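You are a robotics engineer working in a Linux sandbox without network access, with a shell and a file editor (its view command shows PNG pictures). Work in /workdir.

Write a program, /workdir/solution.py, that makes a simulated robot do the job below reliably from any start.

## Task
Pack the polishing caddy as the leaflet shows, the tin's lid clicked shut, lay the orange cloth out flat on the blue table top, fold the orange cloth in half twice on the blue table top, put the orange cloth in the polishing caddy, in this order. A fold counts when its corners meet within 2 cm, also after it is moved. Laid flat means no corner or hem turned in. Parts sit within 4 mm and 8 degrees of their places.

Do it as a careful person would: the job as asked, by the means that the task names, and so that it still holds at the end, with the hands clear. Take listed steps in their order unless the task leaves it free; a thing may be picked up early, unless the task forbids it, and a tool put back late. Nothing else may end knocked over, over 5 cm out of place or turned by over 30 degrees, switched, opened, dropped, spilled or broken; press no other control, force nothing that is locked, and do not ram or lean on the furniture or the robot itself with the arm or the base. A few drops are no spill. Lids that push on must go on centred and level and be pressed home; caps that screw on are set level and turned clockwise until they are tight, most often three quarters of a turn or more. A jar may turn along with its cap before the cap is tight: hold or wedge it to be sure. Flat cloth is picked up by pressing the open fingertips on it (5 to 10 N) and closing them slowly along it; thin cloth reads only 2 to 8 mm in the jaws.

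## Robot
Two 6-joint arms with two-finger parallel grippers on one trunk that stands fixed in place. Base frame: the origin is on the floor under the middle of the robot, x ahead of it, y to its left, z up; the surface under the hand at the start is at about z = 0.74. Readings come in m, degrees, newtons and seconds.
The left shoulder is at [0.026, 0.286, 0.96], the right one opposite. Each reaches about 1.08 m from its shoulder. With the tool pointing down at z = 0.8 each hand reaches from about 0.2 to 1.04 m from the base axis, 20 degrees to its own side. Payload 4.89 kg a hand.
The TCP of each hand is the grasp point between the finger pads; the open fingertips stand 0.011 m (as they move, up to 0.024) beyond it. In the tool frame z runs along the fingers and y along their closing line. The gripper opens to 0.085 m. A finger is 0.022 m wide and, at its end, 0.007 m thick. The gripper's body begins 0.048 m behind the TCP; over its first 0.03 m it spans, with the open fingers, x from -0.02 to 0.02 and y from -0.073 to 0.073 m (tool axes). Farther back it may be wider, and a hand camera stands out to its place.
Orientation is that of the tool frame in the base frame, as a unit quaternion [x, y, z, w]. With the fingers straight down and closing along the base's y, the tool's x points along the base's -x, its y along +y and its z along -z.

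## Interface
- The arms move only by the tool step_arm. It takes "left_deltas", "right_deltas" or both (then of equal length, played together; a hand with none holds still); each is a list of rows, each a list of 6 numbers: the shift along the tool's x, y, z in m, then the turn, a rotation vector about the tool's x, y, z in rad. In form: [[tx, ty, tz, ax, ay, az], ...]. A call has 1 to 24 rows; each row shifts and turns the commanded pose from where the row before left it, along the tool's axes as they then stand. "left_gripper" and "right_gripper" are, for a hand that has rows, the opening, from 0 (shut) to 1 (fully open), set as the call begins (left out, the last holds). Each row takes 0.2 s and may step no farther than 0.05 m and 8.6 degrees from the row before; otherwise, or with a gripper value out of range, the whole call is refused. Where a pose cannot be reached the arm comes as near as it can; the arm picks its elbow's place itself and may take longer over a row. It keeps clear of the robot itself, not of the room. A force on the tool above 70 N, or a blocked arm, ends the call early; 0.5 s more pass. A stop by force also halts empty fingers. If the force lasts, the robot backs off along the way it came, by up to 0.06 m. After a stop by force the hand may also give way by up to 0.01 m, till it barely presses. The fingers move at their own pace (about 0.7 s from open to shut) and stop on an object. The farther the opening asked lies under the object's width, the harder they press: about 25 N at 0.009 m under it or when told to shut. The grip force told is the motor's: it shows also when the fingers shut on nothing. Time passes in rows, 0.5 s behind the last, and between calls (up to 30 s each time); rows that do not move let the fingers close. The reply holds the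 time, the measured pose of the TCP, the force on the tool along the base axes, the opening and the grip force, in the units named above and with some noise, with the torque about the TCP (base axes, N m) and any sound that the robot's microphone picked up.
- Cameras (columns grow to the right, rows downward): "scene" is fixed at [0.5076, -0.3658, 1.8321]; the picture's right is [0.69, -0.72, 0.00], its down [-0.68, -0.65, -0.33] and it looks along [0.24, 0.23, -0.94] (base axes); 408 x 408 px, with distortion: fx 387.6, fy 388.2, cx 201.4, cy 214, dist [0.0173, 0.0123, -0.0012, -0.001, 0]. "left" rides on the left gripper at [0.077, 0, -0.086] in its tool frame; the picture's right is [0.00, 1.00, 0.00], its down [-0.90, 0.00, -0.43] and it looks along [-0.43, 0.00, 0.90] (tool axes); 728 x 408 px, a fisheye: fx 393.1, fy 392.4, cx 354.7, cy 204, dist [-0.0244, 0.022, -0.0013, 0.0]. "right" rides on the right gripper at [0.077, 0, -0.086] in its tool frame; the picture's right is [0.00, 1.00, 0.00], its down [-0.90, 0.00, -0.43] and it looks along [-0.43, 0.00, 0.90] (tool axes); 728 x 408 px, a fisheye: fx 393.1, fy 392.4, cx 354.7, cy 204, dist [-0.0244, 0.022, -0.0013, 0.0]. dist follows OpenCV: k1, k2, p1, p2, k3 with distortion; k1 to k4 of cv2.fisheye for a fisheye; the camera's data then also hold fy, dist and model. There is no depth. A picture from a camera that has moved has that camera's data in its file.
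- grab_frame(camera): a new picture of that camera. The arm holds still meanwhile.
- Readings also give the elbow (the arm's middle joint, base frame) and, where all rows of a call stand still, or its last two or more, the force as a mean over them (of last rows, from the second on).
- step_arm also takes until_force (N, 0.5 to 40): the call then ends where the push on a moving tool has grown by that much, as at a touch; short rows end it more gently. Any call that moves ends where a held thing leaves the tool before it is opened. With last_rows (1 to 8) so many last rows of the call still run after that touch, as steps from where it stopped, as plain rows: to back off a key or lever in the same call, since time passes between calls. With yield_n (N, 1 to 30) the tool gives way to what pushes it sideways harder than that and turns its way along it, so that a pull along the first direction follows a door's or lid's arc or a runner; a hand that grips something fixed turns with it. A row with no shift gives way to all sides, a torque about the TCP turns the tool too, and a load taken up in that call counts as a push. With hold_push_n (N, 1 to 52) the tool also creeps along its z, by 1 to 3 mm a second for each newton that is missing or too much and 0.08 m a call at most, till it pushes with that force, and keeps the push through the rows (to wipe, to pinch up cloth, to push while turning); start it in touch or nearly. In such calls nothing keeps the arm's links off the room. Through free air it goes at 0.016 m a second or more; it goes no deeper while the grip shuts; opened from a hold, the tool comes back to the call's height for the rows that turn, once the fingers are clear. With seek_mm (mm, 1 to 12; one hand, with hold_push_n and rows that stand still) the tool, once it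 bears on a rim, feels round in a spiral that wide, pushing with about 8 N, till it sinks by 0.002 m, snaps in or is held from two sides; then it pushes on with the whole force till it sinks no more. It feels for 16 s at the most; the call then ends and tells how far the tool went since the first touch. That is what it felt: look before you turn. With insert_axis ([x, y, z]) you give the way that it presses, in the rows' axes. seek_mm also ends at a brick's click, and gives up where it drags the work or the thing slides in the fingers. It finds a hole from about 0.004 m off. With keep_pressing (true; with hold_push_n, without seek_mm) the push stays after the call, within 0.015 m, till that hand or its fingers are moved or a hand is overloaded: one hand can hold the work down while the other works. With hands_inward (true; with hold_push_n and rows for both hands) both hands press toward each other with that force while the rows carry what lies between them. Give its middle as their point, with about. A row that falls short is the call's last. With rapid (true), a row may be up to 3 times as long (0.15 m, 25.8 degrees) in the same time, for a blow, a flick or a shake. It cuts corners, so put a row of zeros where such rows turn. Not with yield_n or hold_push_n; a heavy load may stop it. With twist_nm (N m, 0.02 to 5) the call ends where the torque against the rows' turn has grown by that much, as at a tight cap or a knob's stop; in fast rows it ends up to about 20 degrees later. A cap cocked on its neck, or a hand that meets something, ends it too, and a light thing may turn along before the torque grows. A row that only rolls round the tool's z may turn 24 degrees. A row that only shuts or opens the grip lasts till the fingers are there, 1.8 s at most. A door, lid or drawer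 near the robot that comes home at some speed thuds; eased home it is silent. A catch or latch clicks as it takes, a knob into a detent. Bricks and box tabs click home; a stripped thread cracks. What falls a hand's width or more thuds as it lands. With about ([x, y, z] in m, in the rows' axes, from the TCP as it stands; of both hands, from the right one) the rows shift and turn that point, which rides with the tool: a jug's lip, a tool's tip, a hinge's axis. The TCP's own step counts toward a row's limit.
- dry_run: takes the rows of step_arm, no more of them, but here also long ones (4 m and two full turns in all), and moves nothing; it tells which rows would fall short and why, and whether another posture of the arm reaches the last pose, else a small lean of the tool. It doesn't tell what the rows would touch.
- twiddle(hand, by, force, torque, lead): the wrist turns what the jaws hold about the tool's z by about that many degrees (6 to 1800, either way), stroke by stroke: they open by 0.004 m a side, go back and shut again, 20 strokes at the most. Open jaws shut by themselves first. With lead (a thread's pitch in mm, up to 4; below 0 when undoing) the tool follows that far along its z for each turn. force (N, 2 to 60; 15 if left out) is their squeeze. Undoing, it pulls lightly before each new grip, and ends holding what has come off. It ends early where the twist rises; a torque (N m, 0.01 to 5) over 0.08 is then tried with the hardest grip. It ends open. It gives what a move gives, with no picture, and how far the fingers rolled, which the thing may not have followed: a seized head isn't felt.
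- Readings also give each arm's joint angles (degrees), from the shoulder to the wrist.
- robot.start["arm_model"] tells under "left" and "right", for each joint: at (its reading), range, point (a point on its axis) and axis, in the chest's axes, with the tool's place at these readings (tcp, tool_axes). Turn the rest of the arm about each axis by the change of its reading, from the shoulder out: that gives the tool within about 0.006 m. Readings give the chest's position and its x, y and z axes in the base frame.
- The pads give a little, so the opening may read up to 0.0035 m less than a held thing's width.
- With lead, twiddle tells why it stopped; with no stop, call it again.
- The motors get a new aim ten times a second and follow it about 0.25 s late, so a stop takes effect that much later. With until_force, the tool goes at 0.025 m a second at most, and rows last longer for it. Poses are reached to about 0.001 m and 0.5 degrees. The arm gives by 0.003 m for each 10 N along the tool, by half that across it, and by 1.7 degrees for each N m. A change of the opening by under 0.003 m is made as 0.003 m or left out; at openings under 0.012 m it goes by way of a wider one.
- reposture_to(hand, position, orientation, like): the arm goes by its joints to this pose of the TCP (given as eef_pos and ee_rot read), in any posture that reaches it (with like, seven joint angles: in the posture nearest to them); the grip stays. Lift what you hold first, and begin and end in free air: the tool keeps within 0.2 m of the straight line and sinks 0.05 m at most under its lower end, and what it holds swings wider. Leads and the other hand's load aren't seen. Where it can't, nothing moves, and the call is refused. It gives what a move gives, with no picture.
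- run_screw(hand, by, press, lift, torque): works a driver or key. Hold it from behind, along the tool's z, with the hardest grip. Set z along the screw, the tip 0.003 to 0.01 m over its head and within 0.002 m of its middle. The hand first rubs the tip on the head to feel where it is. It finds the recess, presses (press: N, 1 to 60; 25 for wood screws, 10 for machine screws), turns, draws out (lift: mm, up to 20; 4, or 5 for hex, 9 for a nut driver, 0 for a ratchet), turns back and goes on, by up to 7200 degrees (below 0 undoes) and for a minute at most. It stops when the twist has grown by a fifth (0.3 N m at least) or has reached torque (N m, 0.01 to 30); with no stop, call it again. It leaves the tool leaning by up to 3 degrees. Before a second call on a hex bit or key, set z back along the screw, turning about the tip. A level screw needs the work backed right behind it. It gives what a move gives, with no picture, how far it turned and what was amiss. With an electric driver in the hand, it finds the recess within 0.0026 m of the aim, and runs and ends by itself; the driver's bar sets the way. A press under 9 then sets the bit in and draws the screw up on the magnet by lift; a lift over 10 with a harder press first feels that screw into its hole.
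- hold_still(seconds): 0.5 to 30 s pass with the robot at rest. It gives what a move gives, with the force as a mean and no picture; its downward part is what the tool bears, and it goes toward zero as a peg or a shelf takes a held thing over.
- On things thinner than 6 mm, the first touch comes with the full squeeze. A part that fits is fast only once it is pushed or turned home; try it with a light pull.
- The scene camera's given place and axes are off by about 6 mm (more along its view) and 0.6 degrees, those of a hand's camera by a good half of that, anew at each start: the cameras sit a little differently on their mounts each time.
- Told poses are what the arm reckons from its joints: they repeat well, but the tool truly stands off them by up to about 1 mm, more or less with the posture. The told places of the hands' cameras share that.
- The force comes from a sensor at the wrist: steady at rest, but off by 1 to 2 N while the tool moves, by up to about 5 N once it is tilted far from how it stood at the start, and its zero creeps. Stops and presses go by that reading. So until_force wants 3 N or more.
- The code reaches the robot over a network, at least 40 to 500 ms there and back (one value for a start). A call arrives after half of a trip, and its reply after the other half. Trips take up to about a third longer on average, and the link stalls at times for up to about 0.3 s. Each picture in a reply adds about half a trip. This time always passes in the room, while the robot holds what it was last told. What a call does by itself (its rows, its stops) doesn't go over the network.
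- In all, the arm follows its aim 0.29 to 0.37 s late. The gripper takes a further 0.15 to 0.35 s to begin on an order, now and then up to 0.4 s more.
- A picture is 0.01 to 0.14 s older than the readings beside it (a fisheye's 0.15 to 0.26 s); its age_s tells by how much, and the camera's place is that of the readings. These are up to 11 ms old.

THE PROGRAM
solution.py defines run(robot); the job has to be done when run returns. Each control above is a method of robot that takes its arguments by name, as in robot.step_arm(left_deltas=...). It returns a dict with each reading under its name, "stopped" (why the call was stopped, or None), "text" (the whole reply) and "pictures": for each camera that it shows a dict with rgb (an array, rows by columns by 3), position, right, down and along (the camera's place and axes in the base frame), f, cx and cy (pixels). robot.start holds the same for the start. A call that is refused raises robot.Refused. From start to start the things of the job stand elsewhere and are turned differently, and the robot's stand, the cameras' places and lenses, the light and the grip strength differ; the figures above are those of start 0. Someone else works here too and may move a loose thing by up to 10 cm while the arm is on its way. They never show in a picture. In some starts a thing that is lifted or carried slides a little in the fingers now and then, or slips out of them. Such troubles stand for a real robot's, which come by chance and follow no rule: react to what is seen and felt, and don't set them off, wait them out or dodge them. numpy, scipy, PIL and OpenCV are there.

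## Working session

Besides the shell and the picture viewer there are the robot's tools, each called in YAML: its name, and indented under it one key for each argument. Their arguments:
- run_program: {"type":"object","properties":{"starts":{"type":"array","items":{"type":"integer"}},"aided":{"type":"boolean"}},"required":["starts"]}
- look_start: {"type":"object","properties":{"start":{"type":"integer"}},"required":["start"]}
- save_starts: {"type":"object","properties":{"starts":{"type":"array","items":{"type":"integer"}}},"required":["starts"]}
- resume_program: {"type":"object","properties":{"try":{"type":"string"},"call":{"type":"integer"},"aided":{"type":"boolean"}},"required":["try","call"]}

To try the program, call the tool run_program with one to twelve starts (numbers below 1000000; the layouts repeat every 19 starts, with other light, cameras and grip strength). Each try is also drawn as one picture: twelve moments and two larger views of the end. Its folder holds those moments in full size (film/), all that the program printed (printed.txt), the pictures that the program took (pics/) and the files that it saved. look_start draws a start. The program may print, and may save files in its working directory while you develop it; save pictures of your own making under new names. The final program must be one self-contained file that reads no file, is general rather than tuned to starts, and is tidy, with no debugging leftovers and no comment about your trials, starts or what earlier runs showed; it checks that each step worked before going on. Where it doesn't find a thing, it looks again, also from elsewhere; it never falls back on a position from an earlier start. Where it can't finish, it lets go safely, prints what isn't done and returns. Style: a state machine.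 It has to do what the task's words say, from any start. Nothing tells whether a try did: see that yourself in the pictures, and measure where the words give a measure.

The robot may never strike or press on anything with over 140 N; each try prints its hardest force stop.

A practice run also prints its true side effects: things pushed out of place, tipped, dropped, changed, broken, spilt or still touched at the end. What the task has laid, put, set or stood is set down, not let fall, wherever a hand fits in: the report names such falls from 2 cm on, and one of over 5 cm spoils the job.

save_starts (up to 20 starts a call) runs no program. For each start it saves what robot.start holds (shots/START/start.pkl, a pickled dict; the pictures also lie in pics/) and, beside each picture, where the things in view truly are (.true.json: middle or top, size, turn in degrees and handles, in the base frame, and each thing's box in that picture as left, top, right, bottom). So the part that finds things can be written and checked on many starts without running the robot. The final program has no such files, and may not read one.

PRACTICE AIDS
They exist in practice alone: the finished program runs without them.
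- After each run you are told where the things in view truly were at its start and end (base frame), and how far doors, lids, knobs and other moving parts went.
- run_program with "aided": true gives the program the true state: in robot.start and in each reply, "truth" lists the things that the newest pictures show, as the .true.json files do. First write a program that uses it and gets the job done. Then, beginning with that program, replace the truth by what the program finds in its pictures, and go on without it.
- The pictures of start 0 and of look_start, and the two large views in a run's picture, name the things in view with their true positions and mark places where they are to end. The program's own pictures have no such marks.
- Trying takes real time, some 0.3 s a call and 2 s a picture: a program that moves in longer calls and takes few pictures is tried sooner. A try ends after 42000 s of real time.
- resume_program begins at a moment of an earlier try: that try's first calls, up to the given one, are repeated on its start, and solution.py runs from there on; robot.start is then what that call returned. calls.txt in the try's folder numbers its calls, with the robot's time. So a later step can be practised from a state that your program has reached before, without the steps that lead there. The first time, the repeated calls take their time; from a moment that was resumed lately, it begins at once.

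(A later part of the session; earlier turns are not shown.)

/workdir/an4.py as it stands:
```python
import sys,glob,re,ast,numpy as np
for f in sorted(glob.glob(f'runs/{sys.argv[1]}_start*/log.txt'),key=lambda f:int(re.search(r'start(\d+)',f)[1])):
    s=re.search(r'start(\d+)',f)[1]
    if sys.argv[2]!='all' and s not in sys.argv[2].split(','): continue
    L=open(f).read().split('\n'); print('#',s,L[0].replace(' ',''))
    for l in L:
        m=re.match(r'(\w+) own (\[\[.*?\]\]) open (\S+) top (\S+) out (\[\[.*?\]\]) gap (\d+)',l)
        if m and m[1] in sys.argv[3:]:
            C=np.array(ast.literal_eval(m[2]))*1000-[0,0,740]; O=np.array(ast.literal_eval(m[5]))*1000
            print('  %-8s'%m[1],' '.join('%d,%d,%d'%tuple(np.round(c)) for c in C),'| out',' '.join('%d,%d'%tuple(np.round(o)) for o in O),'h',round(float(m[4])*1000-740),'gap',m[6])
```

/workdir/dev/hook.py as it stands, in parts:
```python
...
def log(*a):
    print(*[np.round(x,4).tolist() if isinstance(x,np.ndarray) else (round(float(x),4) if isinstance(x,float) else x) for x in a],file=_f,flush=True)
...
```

```bash
cd /workdir; python3 an4.py 020 all flat up1 fold1 slid shut2 over2 out2 fold2 pressed twisted shut3 end | cut -c1-150 | grep -v "^#" | head -0; python3 - <<'E'
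import glob,re,ast,numpy as np
for s in [7,8,0,16,14,2,3,12,4,5,17,9]:
    L=open(f'runs/020_start{s}/log.txt').read().split('\n'); print('#',s,L[0][:2]); seen=set()
    for l in L:
        m=re.match(r'(\w+) own (\[\[.*?\]\]) open (\S+) top (\S+) out (\[\[.*?\]\]) gap (\d+)',l)
        if m and m[1] in('flat','fold1','slid','shut2','over2','fold2','twisted','shut3','end') and m[1] not in seen:
            seen.add(m[1]); C=np.array(ast.literal_eval(m[2]))*1000-[0,0,740]
            print('  %-8s'%m[1],' '.join('%d,%d,%d'%tuple(np.round(c)) for c in C),'h',round(float(m[4])*1000-740),'gap',m[6])
        if 'stopped in' in l and 'push' not in l[:400].split('stopped in')[1] or 'out of reach' in l: print('    !',l[:60],'...',l[l.find('stopped in') if 'stopped in' in l else l.find('out of reach')-30:][:150])
E
```

```text
# 7 0 
  flat     544,-79,1 856,-77,5 857,237,1 546,235,2 h 11 gap 444
  fold1    541,39,5 540,42,7 858,37,2 859,49,1 h 17 gap 319
    ! #37 t88.8 pull.press 4 {'until_force': 3} l [0.6933, 0.1169, ... stopped in row 4 (left hand): the force on the tool changed by as much as was asked; the commanded pose now lies on the row's line, as far along as th
  slid     492,126,-12 488,129,-9 800,125,3 801,137,2 h 16 gap 313
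  shut2    483,134,10 480,137,9 787,135,3 787,146,2 h 21 gap 307
    ! #55 t115.4 fold2._go 24 {} l [0.6044, 0.2891, 0.8414] F[-1.0 ... stopped in row 12 (right hand): the arm was blocked (forearm on something outside); the commanded pose is now the measured one
  over2    803,136,25 799,137,23 790,133,2 791,145,1 h 26 gap 28
  fold2    805,128,2 804,131,1 790,133,2 791,145,1 h 22 gap 22
    ! #65 t132.9 swing.press 4 {'until_force': 3} l [0.7621, 0.171 ... stopped in row 4 (left hand): the force on the tool changed by as much as was asked; the commanded pose now lies on the row's line, as far along as th
  twisted  472,189,-11 475,188,-11 482,199,-7 491,194,-5 h 22 gap 20
  shut3    471,189,19 474,188,17 482,199,10 492,195,11 h 28 gap 23
  end      929,-171,6 926,-170,5 923,-185,5 914,-182,5 h 41 gap 18
# 8 1 
  flat     547,-76,1 856,-76,5 858,239,1 546,237,1 h 11 gap 442
  fold1    540,41,5 538,45,6 855,36,1 858,52,1 h 17 gap 320
    ! #38 t93.5 pull.press 4 {'until_force': 3} l [0.6645, 0.1168, ... stopped in row 4 (left hand): the force on the tool changed by as much as was asked; the commanded pose now lies on the row's line, as far along as th
  slid     490,131,-22 489,134,-21 793,123,1 796,139,1 h 17 gap 307
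  shut2    483,149,1 490,146,1 792,123,1 795,139,1 h 17 gap 312
    ! #56 t120.6 fold2._go 24 {} l [0.6026, 0.2913, 0.8426] F[2.5, ... stopped in row 13 (right hand): the arm was blocked; the commanded pose is now the measured one
  over2    783,147,17 776,142,19 794,121,1 795,135,1 h 33 gap 33
  fold2    789,139,8 787,132,12 795,123,2 795,135,1 h 31 gap 18
    ! #66 t137.4 swing.press 4 {'until_force': 3} l [0.7587, 0.172 ... stopped in row 4 (left hand): the force on the tool changed by as much as was asked; the commanded pose now lies on the row's line, as far along as th
  twisted  482,239,1 478,238,0 471,238,-12 480,231,-10 h 30 gap 17
  shut3    482,239,15 479,238,14 472,237,14 482,233,15 h 31 gap 10
  end      710,-221,10 704,-225,10 700,-217,5 698,-231,5 h 38 gap 16
# 0 2 
  flat     544,-78,1 855,-78,5 858,238,1 547,236,1 h 11 gap 445
  fold1    536,46,1 545,42,9 865,47,3 853,41,4 h 17 gap 329
    ! #38 t93.7 pull.press 4 {'until_force': 3} l [0.692, 0.1201,  ... stopped in row 4 (left hand): the force on the tool changed by as much as was asked; the commanded pose now lies on the row's line, as far along as th
  slid     487,132,-14 490,127,2 807,128,4 795,123,4 h 16 gap 320
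    ! #47 t109.9 clamp._go 4 {} l [0.4884, 0.2898, 0.7492] F[1.2,  ... stopped in row 4 (right hand): the arm was blocked; the commanded pose is now the measured one
    ! #48 t112.1 clamp._go 3 {} l [0.4909, 0.2757, 0.749] F[1.1, - ... stopped in row 3 (right hand): the arm was blocked (forearm on something outside); the commanded pose is now the measured one
    ! #49 t114.9 clamp._go 5 {} l [0.4903, 0.2651, 0.7702] F[1.5,  ... stopped in row 5 (right hand): the arm was blocked (forearm on something outside); the commanded pose is now the measured one
    ! #52 t118.7 clamp._go 1 {'right_gripper': 0.49, 'left_gripper ... stopped in row 1 (right hand): the arm was blocked (forearm on something outside); the commanded pose is now the measured one
    ! #53 t121.0 clamp._go 1 {'right_gripper': 0.49, 'left_gripper ... stopped in row 1 (right hand): the arm was blocked (forearm on something outside); the commanded pose is now the measured one
    ! #54 t123.0 clamp._go 1 {'right_gripper': 0.31, 'left_gripper ... stopped in row 1 (right hand): the arm was blocked (forearm on something outside); the commanded pose is now the measured one
    ! #55 t125.0 clamp._go 1 {'right_gripper': 0.31, 'left_gripper ... stopped in row 1 (right hand): the arm was blocked (forearm on something outside); the commanded pose is now the measured one
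    ! #56 t127.0 clamp._go 1 {'right_gripper': 0.15, 'left_gripper ... stopped in row 1 (right hand): the arm was blocked (forearm on something outside); the commanded pose is now the measured one
    ! #57 t128.9 clamp._go 1 {'right_gripper': 0.15, 'left_gripper ... stopped in row 1 (right hand): the arm was blocked (forearm on something outside); the commanded pose is now the measured one
    ! #58 t130.1 clamp._go 1 {'right_gripper': 0.0, 'left_gripper' ... stopped in row 1 (right hand): the arm was blocked (forearm on something outside); the commanded pose is now the measured one
    ! #59 t131.2 clamp._go 1 {'right_gripper': 0.0, 'left_gripper' ... stopped in row 1 (right hand): the arm was blocked (forearm on something outside); the commanded pose is now the measured one
  shut2    498,135,4 500,128,2 805,129,4 793,124,4 h 17 gap 307
    ! #62 t133.8 fold2._go 24 {} l [0.4924, 0.2783, 0.7542] F[1.9, ... stopped in row 2 (right hand): the arm was blocked (forearm on something outside); the commanded pose is now the measured one
# 16 3 
  flat     496,-79,1 806,-77,5 808,238,1 498,236,2 h 12 gap 444
  fold1    488,47,5 510,44,5 828,70,1 806,45,13 h 21 gap 340
    ! #38 t103.0 pull.press 4 {'until_force': 3} l [0.6174, 0.1211 ... stopped in row 4 (left hand): the force on the tool changed by as much as was asked; the commanded pose now lies on the row's line, as far along as th
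  slid     435,129,-22 448,127,2 762,147,1 740,125,14 h 16 gap 328
    ! #45 t119.2 clamp._go 16 {'right_gripper': 0.68, 'left_grippe ... stopped in row 16 (right hand): the arm was blocked (forearm on something outside); the commanded pose is now the measured one
    ! #46 t120.6 clamp._go 1 {'right_gripper': 0.68, 'left_gripper ... stopped in row 1 (right hand): the arm was blocked (forearm on something outside); the commanded pose is now the measured one
    ! #48 t122.5 clamp._go 4 {} l [0.4374, 0.2944, 0.7531] F[-0.9, ... stopped in row 3 (right hand): the arm was blocked (forearm on something outside); the commanded pose is now the measured one
    ! #49 t124.5 clamp._go 4 {} l [0.4385, 0.292, 0.7527] F[-0.6,  ... stopped in row 2 (right hand): the arm was blocked (forearm on something outside); the commanded pose is now the measured one
    ! #50 t127.1 clamp._go 7 {} l [0.4396, 0.276, 0.7609] F[-1.2,  ... stopped in row 5 (right hand): the arm was blocked (forearm on something outside); the commanded pose is now the measured one
    ! #51 t129.6 clamp._go 5 {} l [0.441, 0.2662, 0.7666] F[-0.6,  ... stopped in row 5 (right hand): the arm was blocked (forearm on something outside); the commanded pose is now the measured one
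    ! #53 t131.4 clamp._go 1 {'right_gripper': 0.49, 'left_gripper ... stopped in row 1 (right hand): the arm was blocked (forearm on something outside); the commanded pose is now the measured one
    ! #54 t133.4 clamp._go 1 {'right_gripper': 0.49, 'left_gripper ... stopped in row 1 (right hand): the arm was blocked (forearm on something outside); the commanded pose is now the measured one
    ! #55 t135.5 clamp._go 1 {'right_gripper': 0.31, 'left_gripper ... stopped in row 1 (right hand): the arm was blocked (forearm on something outside); the commanded pose is now the measured one
    ! #56 t137.6 clamp._go 1 {'right_gripper': 0.31, 'left_gripper ... stopped in row 1 (right hand): the arm was blocked (forearm on something outside); the commanded pose is now the measured one
    ! #57 t139.7 clamp._go 1 {'right_gripper': 0.15, 'left_gripper ... stopped in row 1 (right hand): the arm was blocked (forearm on something outside); the commanded pose is now the measured one
    ! #58 t141.8 clamp._go 1 {'right_gripper': 0.15, 'left_gripper ... stopped in row 1 (right hand): the arm was blocked (forearm on something outside); the commanded pose is now the measured one
    ! #59 t143.8 clamp._go 1 {'right_gripper': 0.0, 'left_gripper' ... stopped in row 1 (right hand): the arm was blocked (forearm on something outside); the commanded pose is now the measured one
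    ! #60 t145.9 clamp._go 1 {'right_gripper': 0.0, 'left_gripper' ... stopped in row 1 (right hand): the arm was blocked (forearm on something outside); the commanded pose is now the measured one
  shut2    433,131,-22 446,129,1 762,147,1 740,125,14 h 17 gap 330
    ! #63 t149.9 fold2._go 24 {} l [0.4424, 0.2703, 0.7544] F[-0.4 ... stopped in row 3 (right hand): the arm was blocked (forearm on something outside); the commanded pose is now the measured one
# 14 4 
  flat     497,-78,1 806,-78,5 809,237,1 498,235,1 h 11 gap 443
  fold1    492,40,4 490,40,8 809,37,2 808,48,1 h 16 gap 319
    ! #40 t111.2 pull.press 4 {'until_force': 3} l [0.6441, 0.1163 ... stopped in row 4 (left hand): the force on the tool changed by as much as was asked; the commanded pose now lies on the row's line, as far along as th
  slid     442,129,-13 437,129,-9 749,125,2 748,136,1 h 16 gap 312
  shut2    425,144,2 419,142,5 732,126,2 732,137,1 h 23 gap 313
    ! #58 t145.9 fold2._go 24 {} l [0.5241, 0.2872, 0.8074] F[-1.7 ... stopped in row 9 (right hand): the arm was blocked; the commanded pose is now the measured one
  over2    753,145,20 752,141,21 733,123,2 733,134,1 h 34 gap 34
  fold2    756,138,3 759,137,1 733,123,3 733,134,1 h 33 gap 29
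    ! #68 t167.8 swing.press 4 {'until_force': 3} l [0.7117, 0.174 ... stopped in row 4 (left hand): the force on the tool changed by as much as was asked; the commanded pose now lies on the row's line, as far along as th
  twisted  429,225,-7 426,223,-10 427,252,-3 436,246,-4 h 33 gap 29
    ! #77 t188.7 clamp._go 9 {'right_gripper': 0.73} r [0.4313, 0. ... stopped in row 9 (right hand): the arm was blocked (forearm on something outside); the commanded pose is now the measured one
    ! #78 t190.9 clamp._go 2 {'right_gripper': 0.73} r [0.4279, 0. ... stopped in row 2 (right hand): the arm was blocked (forearm on something outside); the commanded pose is now the measured one
    ! #80 t193.3 clamp._go 6 {} r [0.4308, 0.2104, 0.7884] F[-0.9, ... stopped in row 4 (right hand): the arm was blocked (forearm on something outside); the commanded pose is now the measured one
    ! #81 t195.5 clamp._go 5 {} r [0.4266, 0.2109, 0.7993] F[-1.1, ... stopped in row 3 (right hand): the arm was blocked (forearm on something outside); the commanded pose is now the measured one
    ! #82 t198.1 clamp._go 6 {} r [0.4289, 0.2247, 0.8023] F[-1.2, ... stopped in row 5 (right hand): the arm was blocked (forearm on something outside); the commanded pose is now the measured one
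    ! #83 t200.6 clamp._go 5 {} r [0.4306, 0.2323, 0.8036] F[-1.3, ... stopped in row 4 (right hand): the arm was blocked (forearm on something outside); the commanded pose is now the measured one
    ! #85 t203.6 clamp._go 1 {'right_gripper': 0.49} r [0.4313, 0. ... stopped in row 1 (right hand): the arm was blocked (forearm on something outside); the commanded pose is now the measured one
    ! #86 t205.8 clamp._go 1 {'right_gripper': 0.49} r [0.4323, 0. ... stopped in row 1 (right hand): the arm was blocked (forearm on something outside); the commanded pose is now the measured one
    ! #87 t208.0 clamp._go 1 {'right_gripper': 0.31} r [0.4318, 0. ... stopped in row 1 (right hand): the arm was blocked (forearm on something outside); the commanded pose is now the measured one
    ! #88 t210.2 clamp._go 1 {'right_gripper': 0.31} r [0.4313, 0. ... stopped in row 1 (right hand): the arm was blocked (forearm on something outside); the commanded pose is now the measured one
    ! #89 t211.7 clamp._go 2 {'right_gripper': 0.15} r [0.4333, 0. ... stopped in row 2 (right hand): the arm was blocked (forearm on something outside); the commanded pose is now the measured one
    ! #90 t213.8 clamp._go 1 {'right_gripper': 0.15} r [0.4301, 0. ... stopped in row 1 (right hand): the arm was blocked (forearm on something outside); the commanded pose is now the measured one
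    ! #91 t216.1 clamp._go 2 {'right_gripper': 0.0} r [0.4295, 0.2 ... stopped in row 2 (right hand): the arm was blocked (forearm on something outside); the commanded pose is now the measured one
    ! #92 t218.3 clamp._go 2 {'right_gripper': 0.0} r [0.4285, 0.2 ... stopped in row 2 (right hand): the arm was blocked (forearm on something outside); the commanded pose is now the measured one
  shut3    429,225,-7 426,223,-10 427,252,-3 436,246,-4 h 33 gap 29
  end      429,225,-7 426,223,-10 427,252,-3 436,246,-4 h 33 gap 29
# 2 5 
  flat     451,-79,1 763,-75,5 756,240,1 449,230,1 h 10 gap 441
  fold1    402,41,2 399,42,7 717,36,13 717,45,1 h 16 gap 318
    ! #38 t93.4 pull.press 4 {'until_force': 3} l [0.5248, 0.1169, ... stopped in row 4 (left hand): the force on the tool changed by as much as was asked; the commanded pose now lies on the row's line, as far along as th
  slid     288,249,-18 286,249,-18 593,244,13 593,253,1 h 16 gap 308
  shut2    285,263,4 290,260,6 587,246,13 587,255,1 h 18 gap 302
    ! #56 t124.4 fold2._go 24 {} l [0.3324, 0.4037, 0.7901] F[-1.4 ... stopped in row 7 (right hand): the arm was blocked (forearm on something outside); the commanded pose is now the measured one
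  over2    585,263,19 577,260,21 591,235,13 590,242,1 h 29 gap 29
  fold2    594,261,7 591,253,13 592,234,5 591,241,1 h 28 gap 27
    ! #66 t144.2 swing.press 4 {'until_force': 3} l [0.5616, 0.287 ... stopped in row 4 (left hand): the force on the tool changed by as much as was asked; the commanded pose now lies on the row's line, as far along as th
  twisted  291,283,2 282,284,2 271,284,-16 282,286,-20 h 28 gap 26
    ! #75 t160.9 clamp._go 7 {'right_gripper': 0.73} r [0.2878, 0. ... stopped in row 7 (right hand): the arm was blocked (forearm on something outside); the commanded pose is now the measured one
    ! #76 t162.1 clamp._go 2 {'right_gripper': 0.73} r [0.2888, 0. ... stopped in row 2 (right hand): the arm was blocked (forearm on something outside); the commanded pose is now the measured one
    ! #78 t163.6 clamp._go 6 {} r [0.29, 0.2514, 0.8019] F[4.8, 1. ... stopped in row 2 (right hand): the arm was blocked (forearm on something outside); the commanded pose is now the measured one
    ! #79 t164.7 clamp._go 6 {} r [0.2914, 0.2531, 0.8019] F[4.6,  ... stopped in row 3 (right hand): the arm was blocked (forearm on something outside); the commanded pose is now the measured one
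    ! #80 t165.9 clamp._go 7 {} r [0.2921, 0.2567, 0.8019] F[4.9,  ... stopped in row 3 (right hand): the arm was blocked (forearm on something outside); the commanded pose is now the measured one
    ! #81 t167.0 clamp._go 6 {} r [0.2934, 0.2588, 0.8023] F[4.5,  ... stopped in row 3 (right hand): the arm was blocked (forearm on something outside); the commanded pose is now the measured one
    ! #83 t168.4 clamp._go 1 {'right_gripper': 0.49} r [0.2937, 0. ... stopped in row 1 (right hand): the arm was blocked (forearm on something outside); the commanded pose is now the measured one
< truncated lines 112-149 >
...#48 t106.1 clamp._go 6 {} l [0.3894, 0.3277, 0.7638] F[3.0,  ... stopped in row 3 (right hand): the arm was blocked; the commanded pose is now the measured one
    ! #49 t107.8 clamp._go 5 {} l [0.3892, 0.3255, 0.7631] F[2.6,  ... stopped in row 2 (right hand): the arm was blocked (forearm on something outside); the commanded pose is now the measured one
    ! #50 t109.9 clamp._go 6 {} l [0.39, 0.3136, 0.7662] F[2.7, -1 ... stopped in row 4 (right hand): the arm was blocked (forearm on something outside); the commanded pose is now the measured one
    ! #51 t112.0 clamp._go 6 {} l [0.3904, 0.3054, 0.7678] F[3.1,  ... stopped in row 4 (right hand): the arm was blocked (forearm on something outside); the commanded pose is now the measured one
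    ! #53 t113.9 clamp._go 1 {'right_gripper': 0.49, 'left_gripper ... stopped in row 1 (right hand): the arm was blocked (forearm on something outside); the commanded pose is now the measured one
    ! #54 t115.6 clamp._go 1 {'right_gripper': 0.49, 'left_gripper ... stopped in row 1 (right hand): the arm was blocked (forearm on something outside); the commanded pose is now the measured one
    ! #55 t117.4 clamp._go 1 {'right_gripper': 0.31, 'left_gripper ... stopped in row 1 (right hand): the arm was blocked (forearm on something outside); the commanded pose is now the measured one
    ! #56 t119.2 clamp._go 1 {'right_gripper': 0.31, 'left_gripper ... stopped in row 1 (right hand): the arm was blocked (forearm on something outside); the commanded pose is now the measured one
    ! #57 t121.0 clamp._go 2 {'right_gripper': 0.15, 'left_gripper ... stopped in row 2 (right hand): the arm was blocked (forearm on something outside); the commanded pose is now the measured one
    ! #58 t122.8 clamp._go 2 {'right_gripper': 0.15, 'left_gripper ... stopped in row 2 (right hand): the arm was blocked (forearm on something outside); the commanded pose is now the measured one
    ! #59 t124.5 clamp._go 2 {'right_gripper': 0.0, 'left_gripper' ... stopped in row 2 (right hand): the arm was blocked (forearm on something outside); the commanded pose is now the measured one
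    ! #60 t126.3 clamp._go 2 {'right_gripper': 0.0, 'left_gripper' ... stopped in row 2 (right hand): the arm was blocked (forearm on something outside); the commanded pose is now the measured one
  shut2    391,150,-24 389,161,-27 692,142,1 694,154,1 h 17 gap 306
    ! #63 t129.3 fold2._go 24 {} l [0.3934, 0.3044, 0.7553] F[3.0, ... stopped in row 3 (right hand): the arm was blocked (forearm on something outside); the commanded pose is now the measured one
# 4 8 
  flat     455,-78,1 765,-80,4 767,236,1 457,235,2 h 11 gap 442
  fold1    401,-11,1 399,-11,3 720,-14,3 718,-6,1 h 16 gap 321
    ! #40 t110.2 pull.press 4 {'until_force': 3} l [0.5532, 0.0656 ... stopped in row 4 (left hand): the force on the tool changed by as much as was asked; the commanded pose now lies on the row's line, as far along as th
  slid     291,248,-14 287,248,-11 600,244,3 599,252,1 h 16 gap 313
  shut2    285,254,11 282,252,15 593,250,3 591,258,1 h 18 gap 311
    ! #59 t145.4 fold2._go 24 {} l [0.3631, 0.4051, 0.8271] F[1.3, ... stopped in row 9 (right hand): the arm was blocked; the commanded pose is now the measured one
  over2    595,254,26 592,249,28 593,246,3 591,254,1 h 34 gap 27
  fold2    595,245,6 596,241,5 593,246,3 592,254,1 h 34 gap 14
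    ! #69 t165.3 swing.press 4 {'until_force': 3} l [0.5602, 0.286 ... stopped in row 4 (left hand): the force on the tool changed by as much as was asked; the commanded pose now lies on the row's line, as far along as th
  twisted  277,274,-5 275,273,-8 280,276,-8 287,276,-7 h 34 gap 12
  shut3    275,277,17 273,276,17 278,278,13 286,280,11 h 35 gap 14
  end      639,-138,8 641,-137,7 642,-141,6 638,-147,5 h 38 gap 10
# 5 9 
    ! #1 t4.0 run.clear 24 {'left_gripper': 0.21} l [0.5828, 0.325 ... stopped in row 17 (left hand): the force on the tool passed its limit at 155 N (the readings are from after the stop); the commanded pose is now the m
  flat     455,-77,1 765,-78,5 768,238,1 457,236,1 h 11 gap 444
  fold1    400,-7,6 407,-6,8 726,6,7 715,-2,9 h 16 gap 326
    ! #40 t104.1 pull.press 4 {'until_force': 3} l [0.5232, 0.0746 ... stopped in row 4 (left hand): the force on the tool changed by as much as was asked; the commanded pose now lies on the row's line, as far along as th
  slid     343,198,-25 339,199,-11 651,197,7 639,191,10 h 15 gap 312
  shut2    335,219,2 338,196,18 645,202,7 634,195,9 h 24 gap 310
    ! #58 t136.2 fold2._go 24 {} l [0.3942, 0.3571, 0.7922] F[-1.3 ... stopped in row 7 (right hand): the arm was blocked; the commanded pose is now the measured one
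  over2    641,220,16 631,195,31 645,200,7 633,193,9 h 31 gap 30
  fold2    668,222,16 658,214,4 665,229,2 654,219,2 h 22 gap 20
  twisted  322,268,10 323,279,-3 333,267,-3 329,280,-3 h 20 gap 19
    ! #77 t176.1 clamp._go 8 {'right_gripper': 0.73} r [0.3374, 0. ... stopped in row 8 (right hand): the arm was blocked (forearm on something outside); the commanded pose is now the measured one
    ! #78 t178.1 clamp._go 2 {'right_gripper': 0.73} r [0.3377, 0. ... stopped in row 2 (right hand): the arm was blocked (forearm on something outside); the commanded pose is now the measured one
    ! #80 t180.1 clamp._go 7 {} r [0.3378, 0.2477, 0.7962] F[1.0,  ... stopped in row 4 (right hand): the arm was blocked (forearm on something outside); the commanded pose is now the measured one
    ! #81 t181.2 clamp._go 5 {} r [0.3383, 0.2491, 0.7962] F[0.9,  ... stopped in row 2 (right hand): the arm was blocked (forearm on something outside); the commanded pose is now the measured one
    ! #82 t182.5 clamp._go 6 {} r [0.34, 0.2526, 0.7963] F[0.5, -0 ... stopped in row 3 (right hand): the arm was blocked; the commanded pose is now the measured one
    ! #83 t183.8 clamp._go 5 {} r [0.3414, 0.2556, 0.7964] F[0.5,  ... stopped in row 3 (right hand): the arm was blocked (forearm on something outside); the commanded pose is now the measured one
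    ! #85 t185.3 clamp._go 1 {'right_gripper': 0.49} r [0.3425, 0. ... stopped in row 1 (right hand): the arm was blocked (forearm on something outside); the commanded pose is now the measured one
    ! #86 t186.4 clamp._go 1 {'right_gripper': 0.49} r [0.3438, 0. ... stopped in row 1 (right hand): the arm was blocked (forearm on something outside); the commanded pose is now the measured one
    ! #87 t187.5 clamp._go 1 {'right_gripper': 0.31} r [0.3445, 0. ... stopped in row 1 (right hand): the arm was blocked (forearm on something outside); the commanded pose is now the measured one
    ! #88 t189.4 clamp._go 1 {'right_gripper': 0.31} r [0.3455, 0. ... stopped in row 1 (right hand): the arm was blocked (forearm on something outside); the commanded pose is now the measured one
    ! #89 t190.8 clamp._go 2 {'right_gripper': 0.15} r [0.3445, 0. ... stopped in row 2 (right hand): the arm was blocked (forearm on something outside); the commanded pose is now the measured one
    ! #90 t192.7 clamp._go 1 {'right_gripper': 0.15} r [0.3459, 0. ... stopped in row 1 (right hand): the arm was blocked (forearm on something outside); the commanded pose is now the measured one
    ! #91 t193.9 clamp._go 2 {'right_gripper': 0.0} r [0.3459, 0.2 ... stopped in row 2 (right hand): the arm was blocked (forearm on something outside); the commanded pose is now the measured one
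    ! #92 t195.8 clamp._go 2 {'right_gripper': 0.0} r [0.3473, 0.2 ... stopped in row 2 (right hand): the arm was blocked (forearm on something outside); the commanded pose is now the measured one
  shut3    322,268,10 323,279,-3 333,267,-3 329,280,-3 h 20 gap 19
    ! #95 t198.8 carry._go 9 {} r [0.346, 0.2656, 0.7955] F[1.0, 0 ... stopped in row 3 (right hand): the arm was blocked (forearm on something outside); the commanded pose is now the measured one
  end      322,268,10 323,279,-3 333,267,-3 329,280,-3 h 20 gap 19
# 17 10
  flat     456,-79,1 765,-80,5 769,236,1 457,234,1 h 11 gap 444
  fold1    439,-6,6 446,-5,8 765,3,6 754,-6,12 h 15 gap 326
    ! #38 t105.5 pull.press 4 {'until_force': 3} l [0.5936, 0.0737 ... stopped in row 4 (left hand): the force on the tool changed by as much as was asked; the commanded pose now lies on the row's line, as far along as th
  slid     389,146,-17 391,148,-7 705,153,7 694,144,12 h 15 gap 316
    ! #45 t123.1 clamp._go 16 {'right_gripper': 0.68, 'left_grippe ... stopped in row 16 (right hand): the arm was blocked (forearm on something outside); the commanded pose is now the measured one
    ! #46 t125.3 clamp._go 1 {'right_gripper': 0.68, 'left_gripper ... stopped in row 1 (right hand): the arm was blocked (forearm on something outside); the commanded pose is now the measured one
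    ! #48 t128.3 clamp._go 6 {} l [0.3885, 0.3243, 0.7605] F[-0.7, ... stopped in row 4 (right hand): the arm was blocked (forearm on something outside); the commanded pose is now the measured one
    ! #49 t130.7 clamp._go 5 {} l [0.3894, 0.3161, 0.7582] F[-1.3, ... stopped in row 3 (right hand): the arm was blocked (forearm on something outside); the commanded pose is now the measured one
    ! #50 t133.3 clamp._go 6 {} l [0.3904, 0.3061, 0.7634] F[-0.3, ... stopped in row 4 (right hand): the arm was blocked (forearm on something outside); the commanded pose is now the measured one
    ! #51 t135.9 clamp._go 6 {} l [0.3903, 0.2995, 0.7659] F[-0.8, ... stopped in row 4 (right hand): the arm was blocked (forearm on something outside); the commanded pose is now the measured one
    ! #53 t138.7 clamp._go 1 {'right_gripper': 0.49, 'left_gripper ... stopped in row 1 (right hand): the arm was blocked (forearm on something outside); the commanded pose is now the measured one
    ! #54 t141.0 clamp._go 1 {'right_gripper': 0.49, 'left_gripper ... stopped in row 1 (right hand): the arm was blocked (forearm on something outside); the commanded pose is now the measured one
    ! #55 t143.1 clamp._go 1 {'right_gripper': 0.31, 'left_gripper ... stopped in row 1 (right hand): the arm was blocked (forearm on something outside); the commanded pose is now the measured one
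    ! #56 t145.2 clamp._go 1 {'right_gripper': 0.31, 'left_gripper ... stopped in row 1 (right hand): the arm was blocked (forearm on something outside); the commanded pose is now the measured one
    ! #57 t147.5 clamp._go 2 {'right_gripper': 0.15, 'left_gripper ... stopped in row 2 (right hand): the arm was blocked (forearm on something outside); the commanded pose is now the measured one
    ! #58 t149.7 clamp._go 2 {'right_gripper': 0.15, 'left_gripper ... stopped in row 2 (right hand): the arm was blocked (forearm on something outside); the commanded pose is now the measured one
    ! #59 t151.9 clamp._go 2 {'right_gripper': 0.0, 'left_gripper' ... stopped in row 2 (right hand): the arm was blocked (forearm on something outside); the commanded pose is now the measured one
    ! #60 t154.0 clamp._go 2 {'right_gripper': 0.0, 'left_gripper' ... stopped in row 2 (right hand): the arm was blocked (forearm on something outside); the commanded pose is now the measured one
  shut2    390,148,-26 388,150,-13 702,155,6 691,145,12 h 15 gap 314
    ! #63 t158.4 fold2._go 24 {} l [0.3926, 0.3031, 0.7548] F[-0.7 ... stopped in row 3 (right hand): the arm was blocked (forearm on something outside); the commanded pose is now the measured one
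# 9 11
  flat     454,-78,1 767,-78,6 767,238,1 456,235,1 h 11 gap 444
  fold1    399,-13,5 399,-10,8 719,-12,7 716,-8,4 h 17 gap 320
    ! #39 t92.7 pull.press 4 {'until_force': 3} l [0.5223, 0.0664, ... stopped in row 4 (left hand): the force on the tool changed by as much as was asked; the commanded pose now lies on the row's line, as far along as th
  slid     340,200,-23 338,202,-21 645,192,8 642,196,5 h 17 gap 308
    ! #46 t108.5 clamp._go 16 {'right_gripper': 0.68, 'left_grippe ... stopped in row 16 (right hand): the arm was blocked (forearm on something outside); the commanded pose is now the measured one
    ! #47 t110.4 clamp._go 2 {'right_gripper': 0.68, 'left_gripper ... stopped in row 2 (right hand): the arm was blocked (forearm on something outside); the commanded pose is now the measured one
    ! #49 t112.5 clamp._go 7 {} l [0.3382, 0.3805, 0.7775] F[-0.8, ... stopped in row 3 (right hand): the arm was blocked (forearm on something outside); the commanded pose is now the measured one
    ! #50 t114.5 clamp._go 7 {} l [0.3393, 0.3734, 0.7724] F[-1.1, ... stopped in row 3 (right hand): the arm was blocked (forearm on something outside); the commanded pose is now the measured one
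    ! #51 t116.0 clamp._go 8 {} l [0.3395, 0.3642, 0.7726] F[-1.3, ... stopped in row 4 (right hand): the arm was blocked (forearm on something outside); the commanded pose is now the measured one
    ! #52 t117.8 clamp._go 6 {} l [0.3397, 0.3629, 0.7719] F[-0.5, ... stopped in row 2 (right hand): the arm was blocked (forearm on something outside); the commanded pose is now the measured one
    ! #54 t119.8 clamp._go 2 {'right_gripper': 0.49, 'left_gripper ... stopped in row 2 (right hand): the arm was blocked (forearm on something outside); the commanded pose is now the measured one
    ! #55 t121.6 clamp._go 2 {'right_gripper': 0.49, 'left_gripper ... stopped in row 2 (right hand): the arm was blocked (forearm on something outside); the commanded pose is now the measured one
    ! #56 t123.5 clamp._go 2 {'right_gripper': 0.31, 'left_gripper ... stopped in row 2 (right hand): the arm was blocked (forearm on something outside); the commanded pose is now the measured one
    ! #57 t125.3 clamp._go 2 {'right_gripper': 0.31, 'left_gripper ... stopped in row 2 (right hand): the arm was blocked (forearm on something outside); the commanded pose is now the measured one
    ! #58 t127.1 clamp._go 2 {'right_gripper': 0.15, 'left_gripper ... stopped in row 2 (right hand): the arm was blocked (forearm on something outside); the commanded pose is now the measured one
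    ! #59 t129.0 clamp._go 2 {'right_gripper': 0.15, 'left_gripper ... stopped in row 2 (right hand): the arm was blocked (forearm on something outside); the commanded pose is now the measured one
    ! #60 t130.8 clamp._go 2 {'right_gripper': 0.0, 'left_gripper' ... stopped in row 2 (right hand): the arm was blocked (forearm on something outside); the commanded pose is now the measured one
    ! #61 t132.7 clamp._go 2 {'right_gripper': 0.0, 'left_gripper' ... stopped in row 2 (right hand): the arm was blocked (forearm on something outside); the commanded pose is now the measured one
  shut2    337,198,-24 334,205,-23 643,195,7 641,200,5 h 21 gap 310
    ! #64 t135.8 fold2._go 24 {} l [0.3424, 0.3562, 0.755] F[-0.3, ... stopped in row 3 (right hand): the arm was blocked (forearm on something outside); the commanded pose is now the measured one
```

```bash
cd /workdir; ls; ls src dev tmp runs | head -150
```

```text
an.py
an2.py
an3.py
an4.py
dev
mk.py
mont.py
pics
runs
shots
show.sh
solution.py
src
start0
sum.sh
tmp
tools_sheet.py
tools_tab.py
dev:
cam.py
cl4.py
cl5.py
d1.py
d2.py
data.py
e1.py
e10.py
e11.py
e12.py
e2.py
e3.py
e4.py
e5.py
e6.py
e7.py
e8.py
e9.py
fake.py
fake2.py
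hook.py
lib0.py
lib1.py
lib2.py
p1.py

runs:
002_start1
003_start0
004_start10
004_start16
004_start18
004_start3
006_start111
006_start130
006_start149
006_start16
006_start168
006_start187
006_start206
006_start225
006_start35
006_start54
006_start73
006_start92
007_start111
007_start130
007_start149
007_start16
007_start168
007_start187
007_start206
007_start225
007_start35
007_start54
007_start73
007_start92
008_start111
008_start130
008_start149
008_start16
008_start168
008_start187
008_start206
008_start225
008_start35
008_start54
008_start73
008_start92
009_start111
009_start130
009_start149
009_start16
009_start168
009_start187
009_start206
009_start225
009_start35
009_start54
009_start73
009_start92
010_start111
010_start130
010_start149
010_start16
010_start168
010_start187
010_start206
010_start225
010_start35
010_start54
010_start73
010_start92
011_start111
011_start130
011_start149
011_start16
011_start168
011_start187
011_start206
011_start225
011_start35
011_start54
011_start73
011_start92
012_start111
012_start130
012_start149
012_start16
012_start168
012_start187
012_start206
012_start225
012_start35
012_start54
012_start73
012_start92
013_start111
013_start130
013_start149
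013_start16
013_start168
013_start187
013_start206
013_start225
013_start35
013_start54
013_start73
013_start92
014_start111
014_start130
014_start149
014_start16
014_start168
014_start187
014_start206
014_start225
014_start35
014_start54
014_start73
014_start92
015_start111
015_start130
015_start149
015_start16
015_start168
015_start187
015_start206
015_start225
```

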